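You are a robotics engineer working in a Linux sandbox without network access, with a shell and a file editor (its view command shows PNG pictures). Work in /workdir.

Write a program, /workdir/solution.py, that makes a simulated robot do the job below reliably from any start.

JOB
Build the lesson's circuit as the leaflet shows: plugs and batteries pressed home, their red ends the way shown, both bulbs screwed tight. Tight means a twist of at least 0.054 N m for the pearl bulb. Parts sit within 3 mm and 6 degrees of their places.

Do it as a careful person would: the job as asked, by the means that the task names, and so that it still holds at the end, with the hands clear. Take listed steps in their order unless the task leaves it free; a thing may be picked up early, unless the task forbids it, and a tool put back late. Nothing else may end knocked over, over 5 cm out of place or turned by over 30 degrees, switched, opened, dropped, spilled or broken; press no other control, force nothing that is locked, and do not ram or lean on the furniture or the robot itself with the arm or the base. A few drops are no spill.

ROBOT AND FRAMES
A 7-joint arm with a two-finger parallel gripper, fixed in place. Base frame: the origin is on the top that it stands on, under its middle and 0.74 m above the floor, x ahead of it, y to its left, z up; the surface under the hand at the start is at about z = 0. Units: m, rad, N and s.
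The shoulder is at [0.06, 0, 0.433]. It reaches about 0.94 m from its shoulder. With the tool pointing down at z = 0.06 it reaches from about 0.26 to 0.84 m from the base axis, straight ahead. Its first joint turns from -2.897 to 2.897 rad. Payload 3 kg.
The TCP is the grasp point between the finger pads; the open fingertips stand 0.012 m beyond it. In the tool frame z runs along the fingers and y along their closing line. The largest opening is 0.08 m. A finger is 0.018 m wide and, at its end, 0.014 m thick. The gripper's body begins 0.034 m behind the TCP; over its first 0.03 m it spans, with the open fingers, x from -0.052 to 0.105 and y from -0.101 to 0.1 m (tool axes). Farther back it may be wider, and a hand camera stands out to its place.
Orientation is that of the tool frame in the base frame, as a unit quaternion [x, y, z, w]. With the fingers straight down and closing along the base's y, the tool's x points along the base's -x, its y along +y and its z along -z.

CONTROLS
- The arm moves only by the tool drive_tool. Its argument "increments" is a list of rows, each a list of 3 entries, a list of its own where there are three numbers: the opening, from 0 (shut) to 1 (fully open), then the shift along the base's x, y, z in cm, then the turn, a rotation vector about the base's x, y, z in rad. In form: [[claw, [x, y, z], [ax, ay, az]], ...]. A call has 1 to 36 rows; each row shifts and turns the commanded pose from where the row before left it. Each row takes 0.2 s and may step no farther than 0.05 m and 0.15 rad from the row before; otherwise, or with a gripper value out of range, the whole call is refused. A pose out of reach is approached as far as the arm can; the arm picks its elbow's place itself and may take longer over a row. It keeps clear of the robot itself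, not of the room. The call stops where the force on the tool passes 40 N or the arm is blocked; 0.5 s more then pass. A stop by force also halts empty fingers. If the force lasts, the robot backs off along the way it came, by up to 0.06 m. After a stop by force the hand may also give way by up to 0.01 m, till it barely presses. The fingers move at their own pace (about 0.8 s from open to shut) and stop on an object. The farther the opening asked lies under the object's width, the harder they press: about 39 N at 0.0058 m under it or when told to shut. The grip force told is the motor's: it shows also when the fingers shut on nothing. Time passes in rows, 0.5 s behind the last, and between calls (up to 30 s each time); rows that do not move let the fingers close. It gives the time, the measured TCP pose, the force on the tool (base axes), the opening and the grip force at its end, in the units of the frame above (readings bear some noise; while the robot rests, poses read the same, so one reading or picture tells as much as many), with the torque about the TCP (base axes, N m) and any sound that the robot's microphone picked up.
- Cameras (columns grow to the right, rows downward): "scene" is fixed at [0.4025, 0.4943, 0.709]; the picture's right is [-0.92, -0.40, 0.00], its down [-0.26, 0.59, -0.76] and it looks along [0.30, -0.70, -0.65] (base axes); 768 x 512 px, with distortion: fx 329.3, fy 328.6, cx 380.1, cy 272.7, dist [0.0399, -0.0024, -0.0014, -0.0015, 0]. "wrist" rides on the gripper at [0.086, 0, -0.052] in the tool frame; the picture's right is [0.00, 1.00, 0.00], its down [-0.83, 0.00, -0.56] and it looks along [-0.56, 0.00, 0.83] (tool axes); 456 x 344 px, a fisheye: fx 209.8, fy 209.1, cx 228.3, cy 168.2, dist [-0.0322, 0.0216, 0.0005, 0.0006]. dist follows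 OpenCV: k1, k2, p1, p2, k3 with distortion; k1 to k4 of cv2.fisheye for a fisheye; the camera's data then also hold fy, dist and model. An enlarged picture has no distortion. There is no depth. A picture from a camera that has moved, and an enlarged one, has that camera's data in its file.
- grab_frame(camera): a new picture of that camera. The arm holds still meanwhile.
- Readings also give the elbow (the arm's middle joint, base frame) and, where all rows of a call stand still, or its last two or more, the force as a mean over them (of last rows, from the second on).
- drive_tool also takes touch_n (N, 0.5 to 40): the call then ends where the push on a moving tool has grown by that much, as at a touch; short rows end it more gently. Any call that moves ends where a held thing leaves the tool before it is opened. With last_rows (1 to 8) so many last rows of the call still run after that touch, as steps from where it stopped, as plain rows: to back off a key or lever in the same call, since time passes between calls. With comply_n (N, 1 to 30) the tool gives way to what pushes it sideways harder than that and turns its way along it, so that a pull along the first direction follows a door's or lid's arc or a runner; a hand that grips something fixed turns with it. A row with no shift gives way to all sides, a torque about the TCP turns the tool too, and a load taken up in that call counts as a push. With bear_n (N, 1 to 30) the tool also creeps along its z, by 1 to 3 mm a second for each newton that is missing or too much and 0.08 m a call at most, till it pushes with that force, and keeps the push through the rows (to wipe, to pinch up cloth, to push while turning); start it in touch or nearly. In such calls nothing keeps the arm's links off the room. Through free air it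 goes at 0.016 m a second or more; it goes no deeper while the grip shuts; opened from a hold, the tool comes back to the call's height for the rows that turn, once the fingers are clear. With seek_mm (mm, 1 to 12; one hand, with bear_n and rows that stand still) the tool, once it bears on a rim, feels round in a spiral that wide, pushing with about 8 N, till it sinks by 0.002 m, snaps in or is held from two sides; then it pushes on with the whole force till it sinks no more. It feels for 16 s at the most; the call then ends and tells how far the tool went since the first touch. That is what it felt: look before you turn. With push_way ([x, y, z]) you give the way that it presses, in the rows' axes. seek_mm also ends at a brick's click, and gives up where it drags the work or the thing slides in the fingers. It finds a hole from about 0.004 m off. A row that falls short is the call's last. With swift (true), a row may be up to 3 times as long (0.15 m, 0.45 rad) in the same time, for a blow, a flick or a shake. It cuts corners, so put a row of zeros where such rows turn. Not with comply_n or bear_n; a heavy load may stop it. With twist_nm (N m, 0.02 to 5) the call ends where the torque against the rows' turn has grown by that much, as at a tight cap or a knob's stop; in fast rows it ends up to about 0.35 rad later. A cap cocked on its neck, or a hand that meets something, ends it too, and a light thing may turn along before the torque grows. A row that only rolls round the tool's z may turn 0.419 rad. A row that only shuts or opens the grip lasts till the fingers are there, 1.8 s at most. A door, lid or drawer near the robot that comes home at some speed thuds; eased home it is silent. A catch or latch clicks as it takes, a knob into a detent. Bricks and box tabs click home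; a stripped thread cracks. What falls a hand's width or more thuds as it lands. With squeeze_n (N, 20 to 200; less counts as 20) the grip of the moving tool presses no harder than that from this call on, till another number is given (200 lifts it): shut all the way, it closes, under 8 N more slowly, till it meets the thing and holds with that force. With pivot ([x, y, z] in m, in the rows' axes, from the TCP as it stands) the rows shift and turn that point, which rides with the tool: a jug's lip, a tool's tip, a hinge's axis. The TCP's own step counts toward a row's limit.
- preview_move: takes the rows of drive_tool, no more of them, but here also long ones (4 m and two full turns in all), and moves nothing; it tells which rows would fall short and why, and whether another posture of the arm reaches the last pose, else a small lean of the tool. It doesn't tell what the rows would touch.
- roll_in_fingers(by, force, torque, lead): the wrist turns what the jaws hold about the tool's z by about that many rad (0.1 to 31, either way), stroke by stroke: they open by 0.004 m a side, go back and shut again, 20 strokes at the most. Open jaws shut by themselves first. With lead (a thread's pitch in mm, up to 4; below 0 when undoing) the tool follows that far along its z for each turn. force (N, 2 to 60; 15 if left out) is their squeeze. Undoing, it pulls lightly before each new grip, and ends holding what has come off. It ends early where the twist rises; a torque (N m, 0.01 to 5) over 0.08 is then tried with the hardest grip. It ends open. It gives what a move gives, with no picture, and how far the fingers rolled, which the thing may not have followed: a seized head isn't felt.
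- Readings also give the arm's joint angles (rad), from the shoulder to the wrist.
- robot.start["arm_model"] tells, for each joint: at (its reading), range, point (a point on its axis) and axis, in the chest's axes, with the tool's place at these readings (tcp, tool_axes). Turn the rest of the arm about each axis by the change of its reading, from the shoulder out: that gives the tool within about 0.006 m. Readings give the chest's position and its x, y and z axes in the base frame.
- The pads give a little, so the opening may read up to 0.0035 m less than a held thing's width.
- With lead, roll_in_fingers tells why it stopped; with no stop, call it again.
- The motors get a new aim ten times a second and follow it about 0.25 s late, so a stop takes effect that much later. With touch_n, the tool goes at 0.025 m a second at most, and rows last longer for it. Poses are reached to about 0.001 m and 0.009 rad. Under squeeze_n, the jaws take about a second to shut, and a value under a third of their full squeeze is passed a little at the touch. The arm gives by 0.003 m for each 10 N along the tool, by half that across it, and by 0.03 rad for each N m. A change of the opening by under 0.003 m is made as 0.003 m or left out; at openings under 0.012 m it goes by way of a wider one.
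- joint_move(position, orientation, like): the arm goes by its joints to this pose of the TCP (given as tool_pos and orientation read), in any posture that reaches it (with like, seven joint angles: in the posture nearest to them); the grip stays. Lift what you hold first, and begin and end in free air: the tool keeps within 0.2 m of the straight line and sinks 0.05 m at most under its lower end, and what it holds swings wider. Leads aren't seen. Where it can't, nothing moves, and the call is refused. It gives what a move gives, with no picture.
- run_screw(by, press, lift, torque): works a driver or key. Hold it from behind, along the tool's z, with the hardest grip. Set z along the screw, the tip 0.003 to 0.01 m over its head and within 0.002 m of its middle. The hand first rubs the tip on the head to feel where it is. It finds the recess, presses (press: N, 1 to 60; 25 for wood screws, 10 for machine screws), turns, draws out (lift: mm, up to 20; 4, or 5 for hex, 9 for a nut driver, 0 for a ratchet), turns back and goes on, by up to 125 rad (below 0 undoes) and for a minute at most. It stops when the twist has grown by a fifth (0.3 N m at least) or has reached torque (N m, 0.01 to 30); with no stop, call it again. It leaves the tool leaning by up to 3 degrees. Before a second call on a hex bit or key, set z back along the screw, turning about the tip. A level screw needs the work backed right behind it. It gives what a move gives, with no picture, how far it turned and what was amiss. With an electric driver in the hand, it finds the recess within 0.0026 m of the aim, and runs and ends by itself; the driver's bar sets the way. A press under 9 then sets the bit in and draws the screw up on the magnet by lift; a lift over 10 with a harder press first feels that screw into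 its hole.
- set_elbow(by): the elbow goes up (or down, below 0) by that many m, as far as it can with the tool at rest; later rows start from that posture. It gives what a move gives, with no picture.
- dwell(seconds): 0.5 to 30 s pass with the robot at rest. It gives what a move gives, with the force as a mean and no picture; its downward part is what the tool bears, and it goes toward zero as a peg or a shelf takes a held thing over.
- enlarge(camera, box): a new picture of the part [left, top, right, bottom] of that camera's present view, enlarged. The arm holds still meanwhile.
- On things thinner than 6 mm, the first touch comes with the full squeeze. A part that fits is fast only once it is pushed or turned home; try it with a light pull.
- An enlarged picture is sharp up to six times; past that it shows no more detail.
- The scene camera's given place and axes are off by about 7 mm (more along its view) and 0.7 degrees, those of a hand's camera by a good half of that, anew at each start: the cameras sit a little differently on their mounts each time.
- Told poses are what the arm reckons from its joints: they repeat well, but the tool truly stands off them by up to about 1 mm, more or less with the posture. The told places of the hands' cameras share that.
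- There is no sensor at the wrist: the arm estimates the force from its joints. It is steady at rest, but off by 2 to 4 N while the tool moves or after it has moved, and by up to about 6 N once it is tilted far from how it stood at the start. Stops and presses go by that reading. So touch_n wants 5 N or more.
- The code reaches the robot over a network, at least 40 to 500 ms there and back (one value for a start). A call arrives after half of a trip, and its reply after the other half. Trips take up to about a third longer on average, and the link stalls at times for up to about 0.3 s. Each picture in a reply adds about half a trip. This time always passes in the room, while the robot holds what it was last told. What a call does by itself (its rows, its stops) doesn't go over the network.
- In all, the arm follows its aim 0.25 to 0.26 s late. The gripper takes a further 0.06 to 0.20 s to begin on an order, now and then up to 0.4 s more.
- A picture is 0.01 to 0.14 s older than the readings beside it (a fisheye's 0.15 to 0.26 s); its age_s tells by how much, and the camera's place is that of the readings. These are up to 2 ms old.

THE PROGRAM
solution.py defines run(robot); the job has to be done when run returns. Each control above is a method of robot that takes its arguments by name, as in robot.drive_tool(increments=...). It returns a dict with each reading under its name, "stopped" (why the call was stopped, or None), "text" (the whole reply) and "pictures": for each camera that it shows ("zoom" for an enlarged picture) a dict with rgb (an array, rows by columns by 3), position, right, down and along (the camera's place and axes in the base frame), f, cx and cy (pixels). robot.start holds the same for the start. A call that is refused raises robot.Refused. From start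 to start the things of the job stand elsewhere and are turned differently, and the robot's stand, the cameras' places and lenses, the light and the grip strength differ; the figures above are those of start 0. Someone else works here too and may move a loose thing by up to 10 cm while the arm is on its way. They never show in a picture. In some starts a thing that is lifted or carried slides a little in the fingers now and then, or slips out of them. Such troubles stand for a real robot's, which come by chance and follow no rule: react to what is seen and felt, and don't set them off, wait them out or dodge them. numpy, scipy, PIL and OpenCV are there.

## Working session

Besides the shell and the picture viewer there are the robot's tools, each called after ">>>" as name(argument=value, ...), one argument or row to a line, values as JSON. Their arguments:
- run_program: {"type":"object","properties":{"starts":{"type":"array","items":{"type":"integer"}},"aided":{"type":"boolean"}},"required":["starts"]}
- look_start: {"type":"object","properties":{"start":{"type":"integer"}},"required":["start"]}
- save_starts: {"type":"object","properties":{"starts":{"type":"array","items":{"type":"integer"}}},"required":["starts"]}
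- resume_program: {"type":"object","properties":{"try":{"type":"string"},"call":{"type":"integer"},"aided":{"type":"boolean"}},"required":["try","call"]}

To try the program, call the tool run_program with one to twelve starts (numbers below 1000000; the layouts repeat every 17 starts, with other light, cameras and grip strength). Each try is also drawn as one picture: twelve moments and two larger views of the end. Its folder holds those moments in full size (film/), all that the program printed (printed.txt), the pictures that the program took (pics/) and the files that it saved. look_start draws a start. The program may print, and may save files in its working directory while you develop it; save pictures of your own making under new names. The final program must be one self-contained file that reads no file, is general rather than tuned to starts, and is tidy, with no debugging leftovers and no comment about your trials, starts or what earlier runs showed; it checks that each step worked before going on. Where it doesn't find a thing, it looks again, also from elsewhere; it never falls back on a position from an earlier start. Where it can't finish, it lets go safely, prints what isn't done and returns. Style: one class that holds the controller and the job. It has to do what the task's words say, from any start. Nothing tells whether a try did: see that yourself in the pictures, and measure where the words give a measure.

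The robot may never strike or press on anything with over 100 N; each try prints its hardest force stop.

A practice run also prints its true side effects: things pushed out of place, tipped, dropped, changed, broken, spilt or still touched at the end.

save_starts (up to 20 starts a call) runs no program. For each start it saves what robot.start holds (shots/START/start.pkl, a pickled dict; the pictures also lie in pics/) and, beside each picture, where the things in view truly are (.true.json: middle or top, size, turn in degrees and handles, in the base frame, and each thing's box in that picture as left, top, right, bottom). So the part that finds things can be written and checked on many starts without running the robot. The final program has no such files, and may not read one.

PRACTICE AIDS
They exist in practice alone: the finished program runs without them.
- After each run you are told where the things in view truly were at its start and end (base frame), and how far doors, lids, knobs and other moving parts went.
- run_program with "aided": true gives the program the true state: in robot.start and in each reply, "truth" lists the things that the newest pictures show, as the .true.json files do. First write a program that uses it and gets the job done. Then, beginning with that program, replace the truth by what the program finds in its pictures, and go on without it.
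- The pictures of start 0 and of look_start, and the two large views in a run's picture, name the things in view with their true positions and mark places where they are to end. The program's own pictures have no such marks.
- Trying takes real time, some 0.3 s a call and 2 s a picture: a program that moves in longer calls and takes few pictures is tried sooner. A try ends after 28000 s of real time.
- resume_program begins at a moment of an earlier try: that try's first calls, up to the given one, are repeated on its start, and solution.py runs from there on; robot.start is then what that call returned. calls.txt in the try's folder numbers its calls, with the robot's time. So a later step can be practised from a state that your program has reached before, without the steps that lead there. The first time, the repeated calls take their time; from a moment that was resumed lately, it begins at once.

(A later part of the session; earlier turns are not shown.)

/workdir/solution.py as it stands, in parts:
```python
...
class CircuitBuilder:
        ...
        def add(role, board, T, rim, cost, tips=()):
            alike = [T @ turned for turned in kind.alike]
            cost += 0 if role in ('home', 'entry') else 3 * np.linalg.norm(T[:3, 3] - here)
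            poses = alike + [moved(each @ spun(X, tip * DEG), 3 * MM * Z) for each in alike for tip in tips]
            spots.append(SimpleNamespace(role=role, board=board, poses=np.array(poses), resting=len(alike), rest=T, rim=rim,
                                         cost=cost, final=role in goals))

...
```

View /workdir/runs/036_start78/film.png

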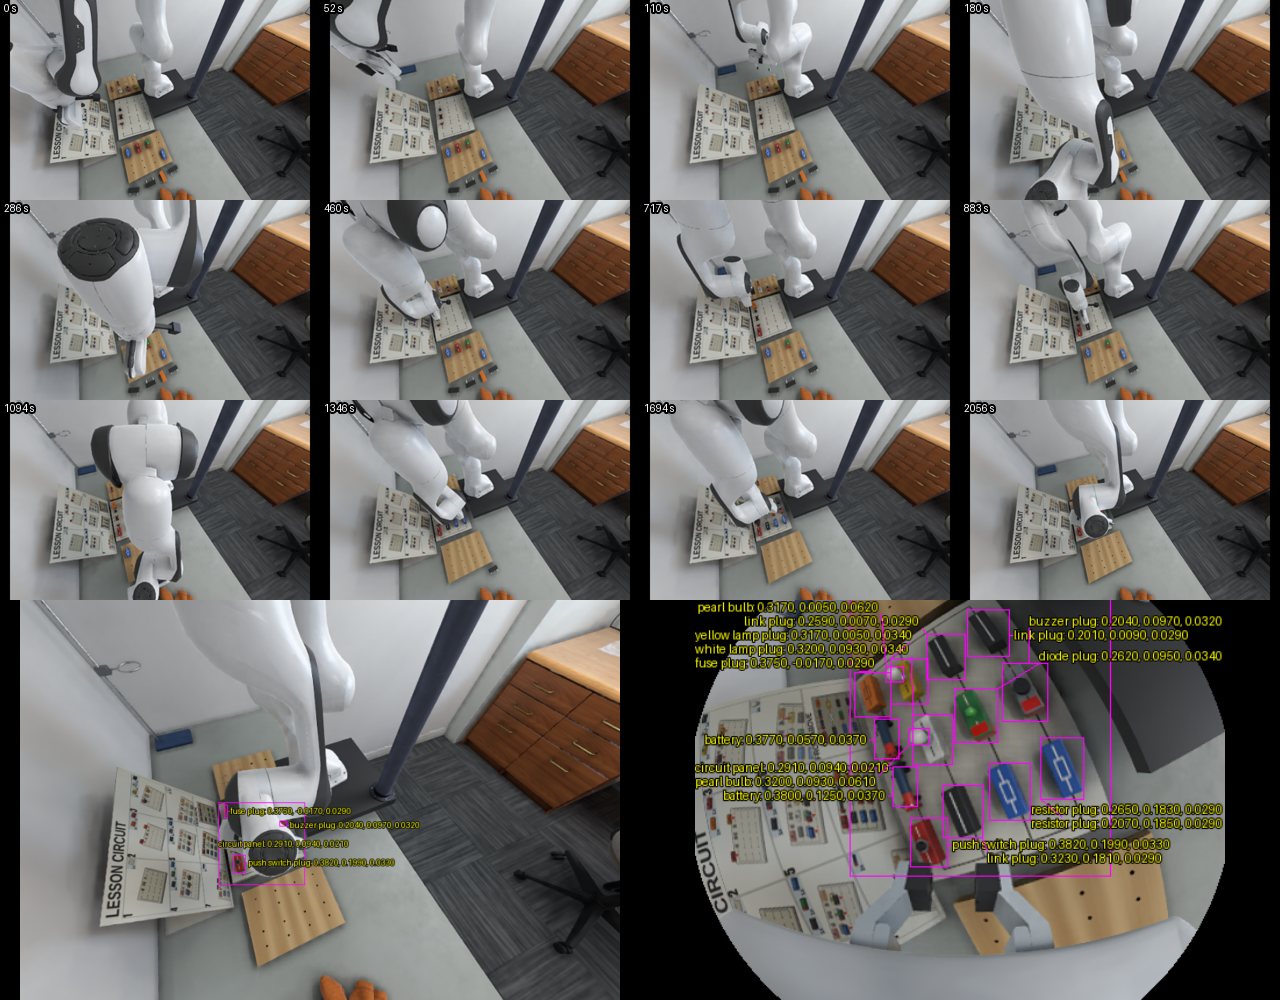

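```bash
cd /workdir; cat > dev/check036.py <<'P'
import numpy as np
# order: panel, switch, fuse, link, white, yellow, resistor, diode, link, resistor, buzzer, link, bulb, bulb, battery, battery (mm, deg)
E={
51:"369 -79 21 -136;508 -68 33 44;352 -217 29 44;286 -119 29 44;390 -100 34 -136;326 -161 34 -136;373 44 29 44;349 -58 34 -136;246 -77 29 -136;413 2 29 44;309 -16 32 -136;453 -39 29 -136;390 -100 61 0;326 -161 62 0;405 -166 37 -136;454 -119 37 -136",
54:"302 199 21 -96;400 297 33 84;376 83 29 84;263 115 29 -96;330 196 34 -96;321 109 34 -96;225 297 29 -96;273 203 34 -96;340 284 29 84;282 290 29 -96;215 209 32 -96;206 121 29 84;330 196 61 0;321 109 62 0;385 156 37 -96;392 224 37 -96",
58:"310 206 21 -92;400 312 33 -92;394 96 29 88;279 119 29 88;339 205 34 88;337 118 34 -92;226 297 29 -92;281 207 34 -92;342 293 29 -92;284 295 29 88;223 208 32 -92;221 120 29 -92;337 118 61 0;339 205 62 0;396 170 37 -91;398 238 37 -91",
60:"294 257 21 -88;377 369 33 -88;385 153 29 92;320 347 29 -88;323 259 34 92;327 170 34 92;204 342 29 92;265 256 34 -88;211 166 29 -88;262 344 29 92;207 254 32 -88;269 168 29 92;323 259 62 0;327 171 62 0;383 227 37 -88;380 295 37 -88",
62:"329 195 21 -90;416 303 33 -90;417 87 29 -90;301 107 29 -90;358 195 34 -90;359 107 34 -90;242 283 29 90;300 195 34 -90;243 107 29 -90;300 283 29 90;242 195 32 -90;358 283 29 -90;359 107 62 0;358 195 61 0;416 229 37 -90;417 161 37 -89",
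63:"288 249 21 -86;366 363 33 -86;383 148 29 -86;208 154 29 -86;317 251 34 94;323 163 34 94;194 330 29 -86;259 247 34 -86;310 339 29 94;252 334 29 94;201 242 32 -86;265 158 29 94;323 163 61 0;317 251 61 0;377 221 37 -86;372 289 37 -86",
64:"345 210 21 -88;429 320 33 -88;434 104 29 -88;318 121 29 92;374 211 34 92;376 123 34 92;255 295 29 92;316 209 34 -88;260 120 29 -88;313 297 29 -88;258 208 32 -88;371 299 29 -88;376 123 61 0;374 211 62 0;433 178 37 -88;431 246 37 -89",
65:"364 -80 21 -140;502 -77 33 -140;337 -216 29 -140;450 -45 29 40;382 -102 34 -140;315 -159 34 -140;412 -1 29 -140;345 -58 34 -140;278 -115 29 40;375 43 29 -140;308 -13 32 -140;240 -70 29 -140;315 -159 62 0;382 -102 61 0;394 -169 37 -139;446 -125 37 -140",
66:"373 -73 21 -135;511 -59 33 -135;357 -211 29 -135;290 -114 29 -135;393 -93 34 45;331 -155 34 -135;374 51 29 45;352 -52 34 -135;456 -32 29 45;415 10 29 45;312 -11 32 -135;249 -73 29 45;393 -93 61 0;331 -155 62 0;458 -111 37 -135;410 -159 37 -135",
70:"293 258 21 -91;382 365 33 -91;378 149 29 -91;263 171 29 -91;322 258 34 89;321 170 34 89;266 347 29 89;264 259 34 -91;205 172 29 89;208 348 29 89;206 260 32 -91;324 346 29 -91;322 258 61 0;321 170 62 0;380 223 37 -91;381 291 37 -91",
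74:"274 298 21 -87;356 410 33 -87;367 194 29 -87;299 388 29 93;303 300 34 -87;308 212 34 93;183 382 29 93;245 297 34 -87;192 206 29 93;241 385 29 -87;188 294 32 -87;250 209 29 -87;303 300 62 0;308 212 61 0;363 268 37 -87;360 336 37 -87",
78:"291 94 21 -92;382 199 33 -92;375 -17 29 -92;201 9 29 -92;320 93 34 -92;317 5 34 -92;265 183 29 88;262 95 34 -92;259 7 29 -92;207 185 29 88;204 97 32 -92;323 181 29 88;320 93 61 0;317 5 62 0;380 125 37 -92;377 57 37 -92"}
names="switch fuse link white yellow resistor diode link resistor buzzer link bulb bulb battery battery".split()
P=dict(switch=[(-108,87)],fuse=[(108,87)],link=[(-88,29),(88,-29),(88,-87)],white=[(0,29)],yellow=[(88,29)],resistor=[(-88,-29),(-88,-87)],diode=[(0,-29)],buzzer=[(0,-87)],bulb=[(0,29),(88,29)],battery=[(-34,87),(34,87)])
H=dict(switch=33,fuse=29,link=29,white=34,yellow=34,resistor=29,diode=34,buzzer=32,bulb=61.5,battery=37)
for s,t in E.items():
    r=np.array([x.split() for x in t.split(';')],float);p=r[0];used=set();w=a=h=0
    for n,q in zip(names,r[1:]):
        z=complex(*(q[:2]-p[:2]))*np.exp(-1j*np.radians(p[3]))
        d,k=min((abs(z-complex(*c)),k) for k,c in enumerate(P[n]));used.add((n,k));w=max(w,d);h=max(h,abs(q[2]-H[n]))
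        m=360 if n in('diode','buzzer','battery') else 180
        if n!='bulb':a=max(a,abs((q[3]-p[3]+m/2)%m-m/2))
    print(s,'places filled',len(used),'worst mm %.1f'%w,'height %.1f'%h,'deg',a)
P
python dev/check036.py; for s in 51 54 58 60 62 63 64 65 66 70 74 78; do cmp solution.py runs/036_start$s/solution.py || echo differs $s; done; echo compared
```

```text
51 places filled 15 worst mm 1.7 height 0.5 deg 0
54 places filled 15 worst mm 1.4 height 0.5 deg 0
58 places filled 15 worst mm 1.5 height 0.5 deg 1.0
60 places filled 15 worst mm 1.3 height 0.5 deg 0
62 places filled 15 worst mm 1.0 height 0.5 deg 1.0
63 places filled 15 worst mm 1.3 height 0.5 deg 0
64 places filled 15 worst mm 2.0 height 0.5 deg 1.0
65 places filled 15 worst mm 0.8 height 0.5 deg 1.0
66 places filled 15 worst mm 1.2 height 0.5 deg 0
70 places filled 15 worst mm 0.8 height 0.5 deg 0
74 places filled 15 worst mm 1.0 height 0.5 deg 0
78 places filled 15 worst mm 0.9 height 0.5 deg 0
compared
```

View /workdir/runs/036_start70/film.png

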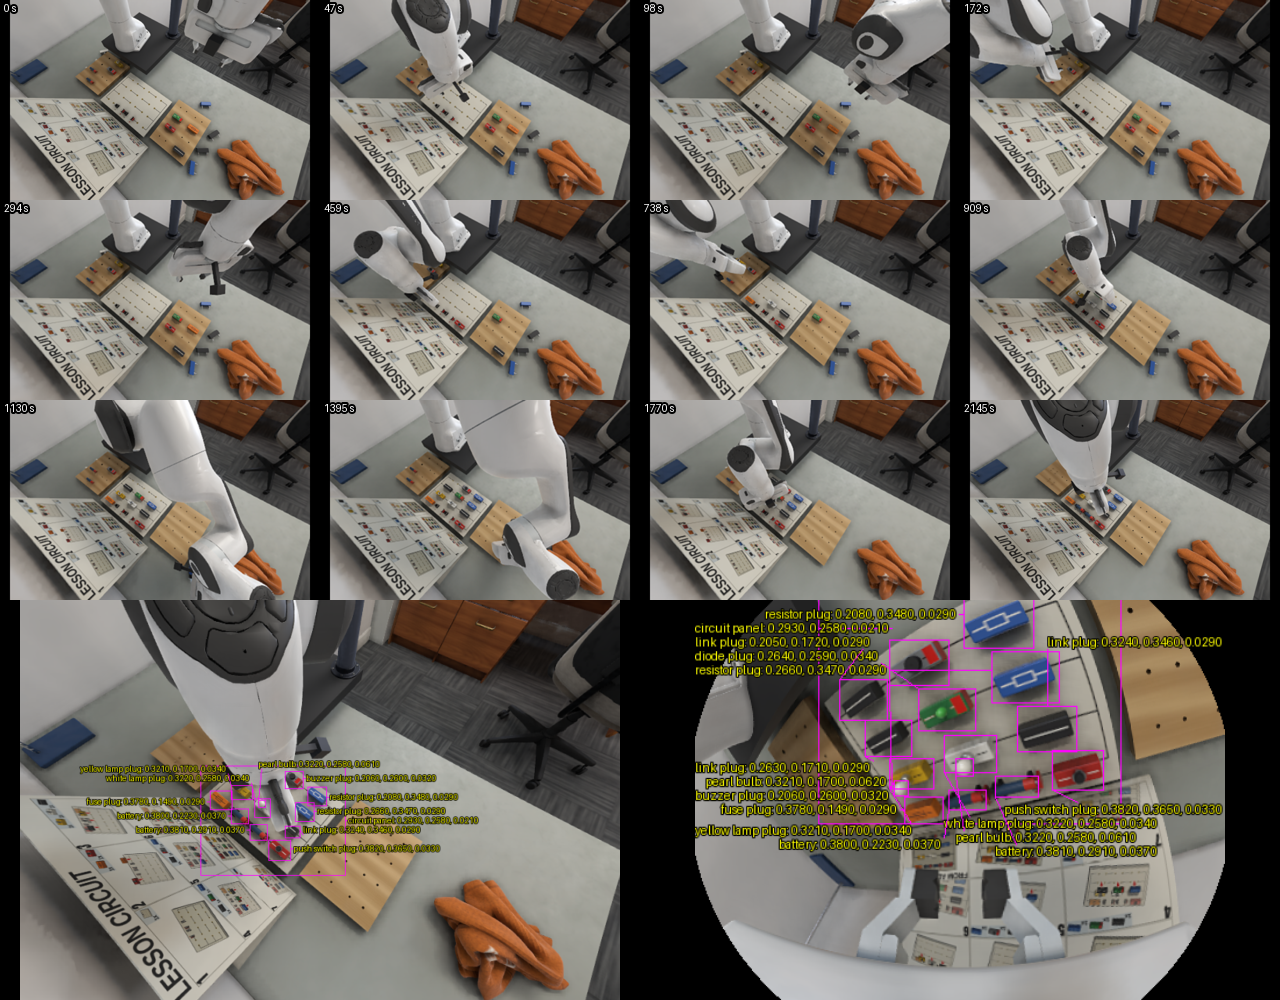

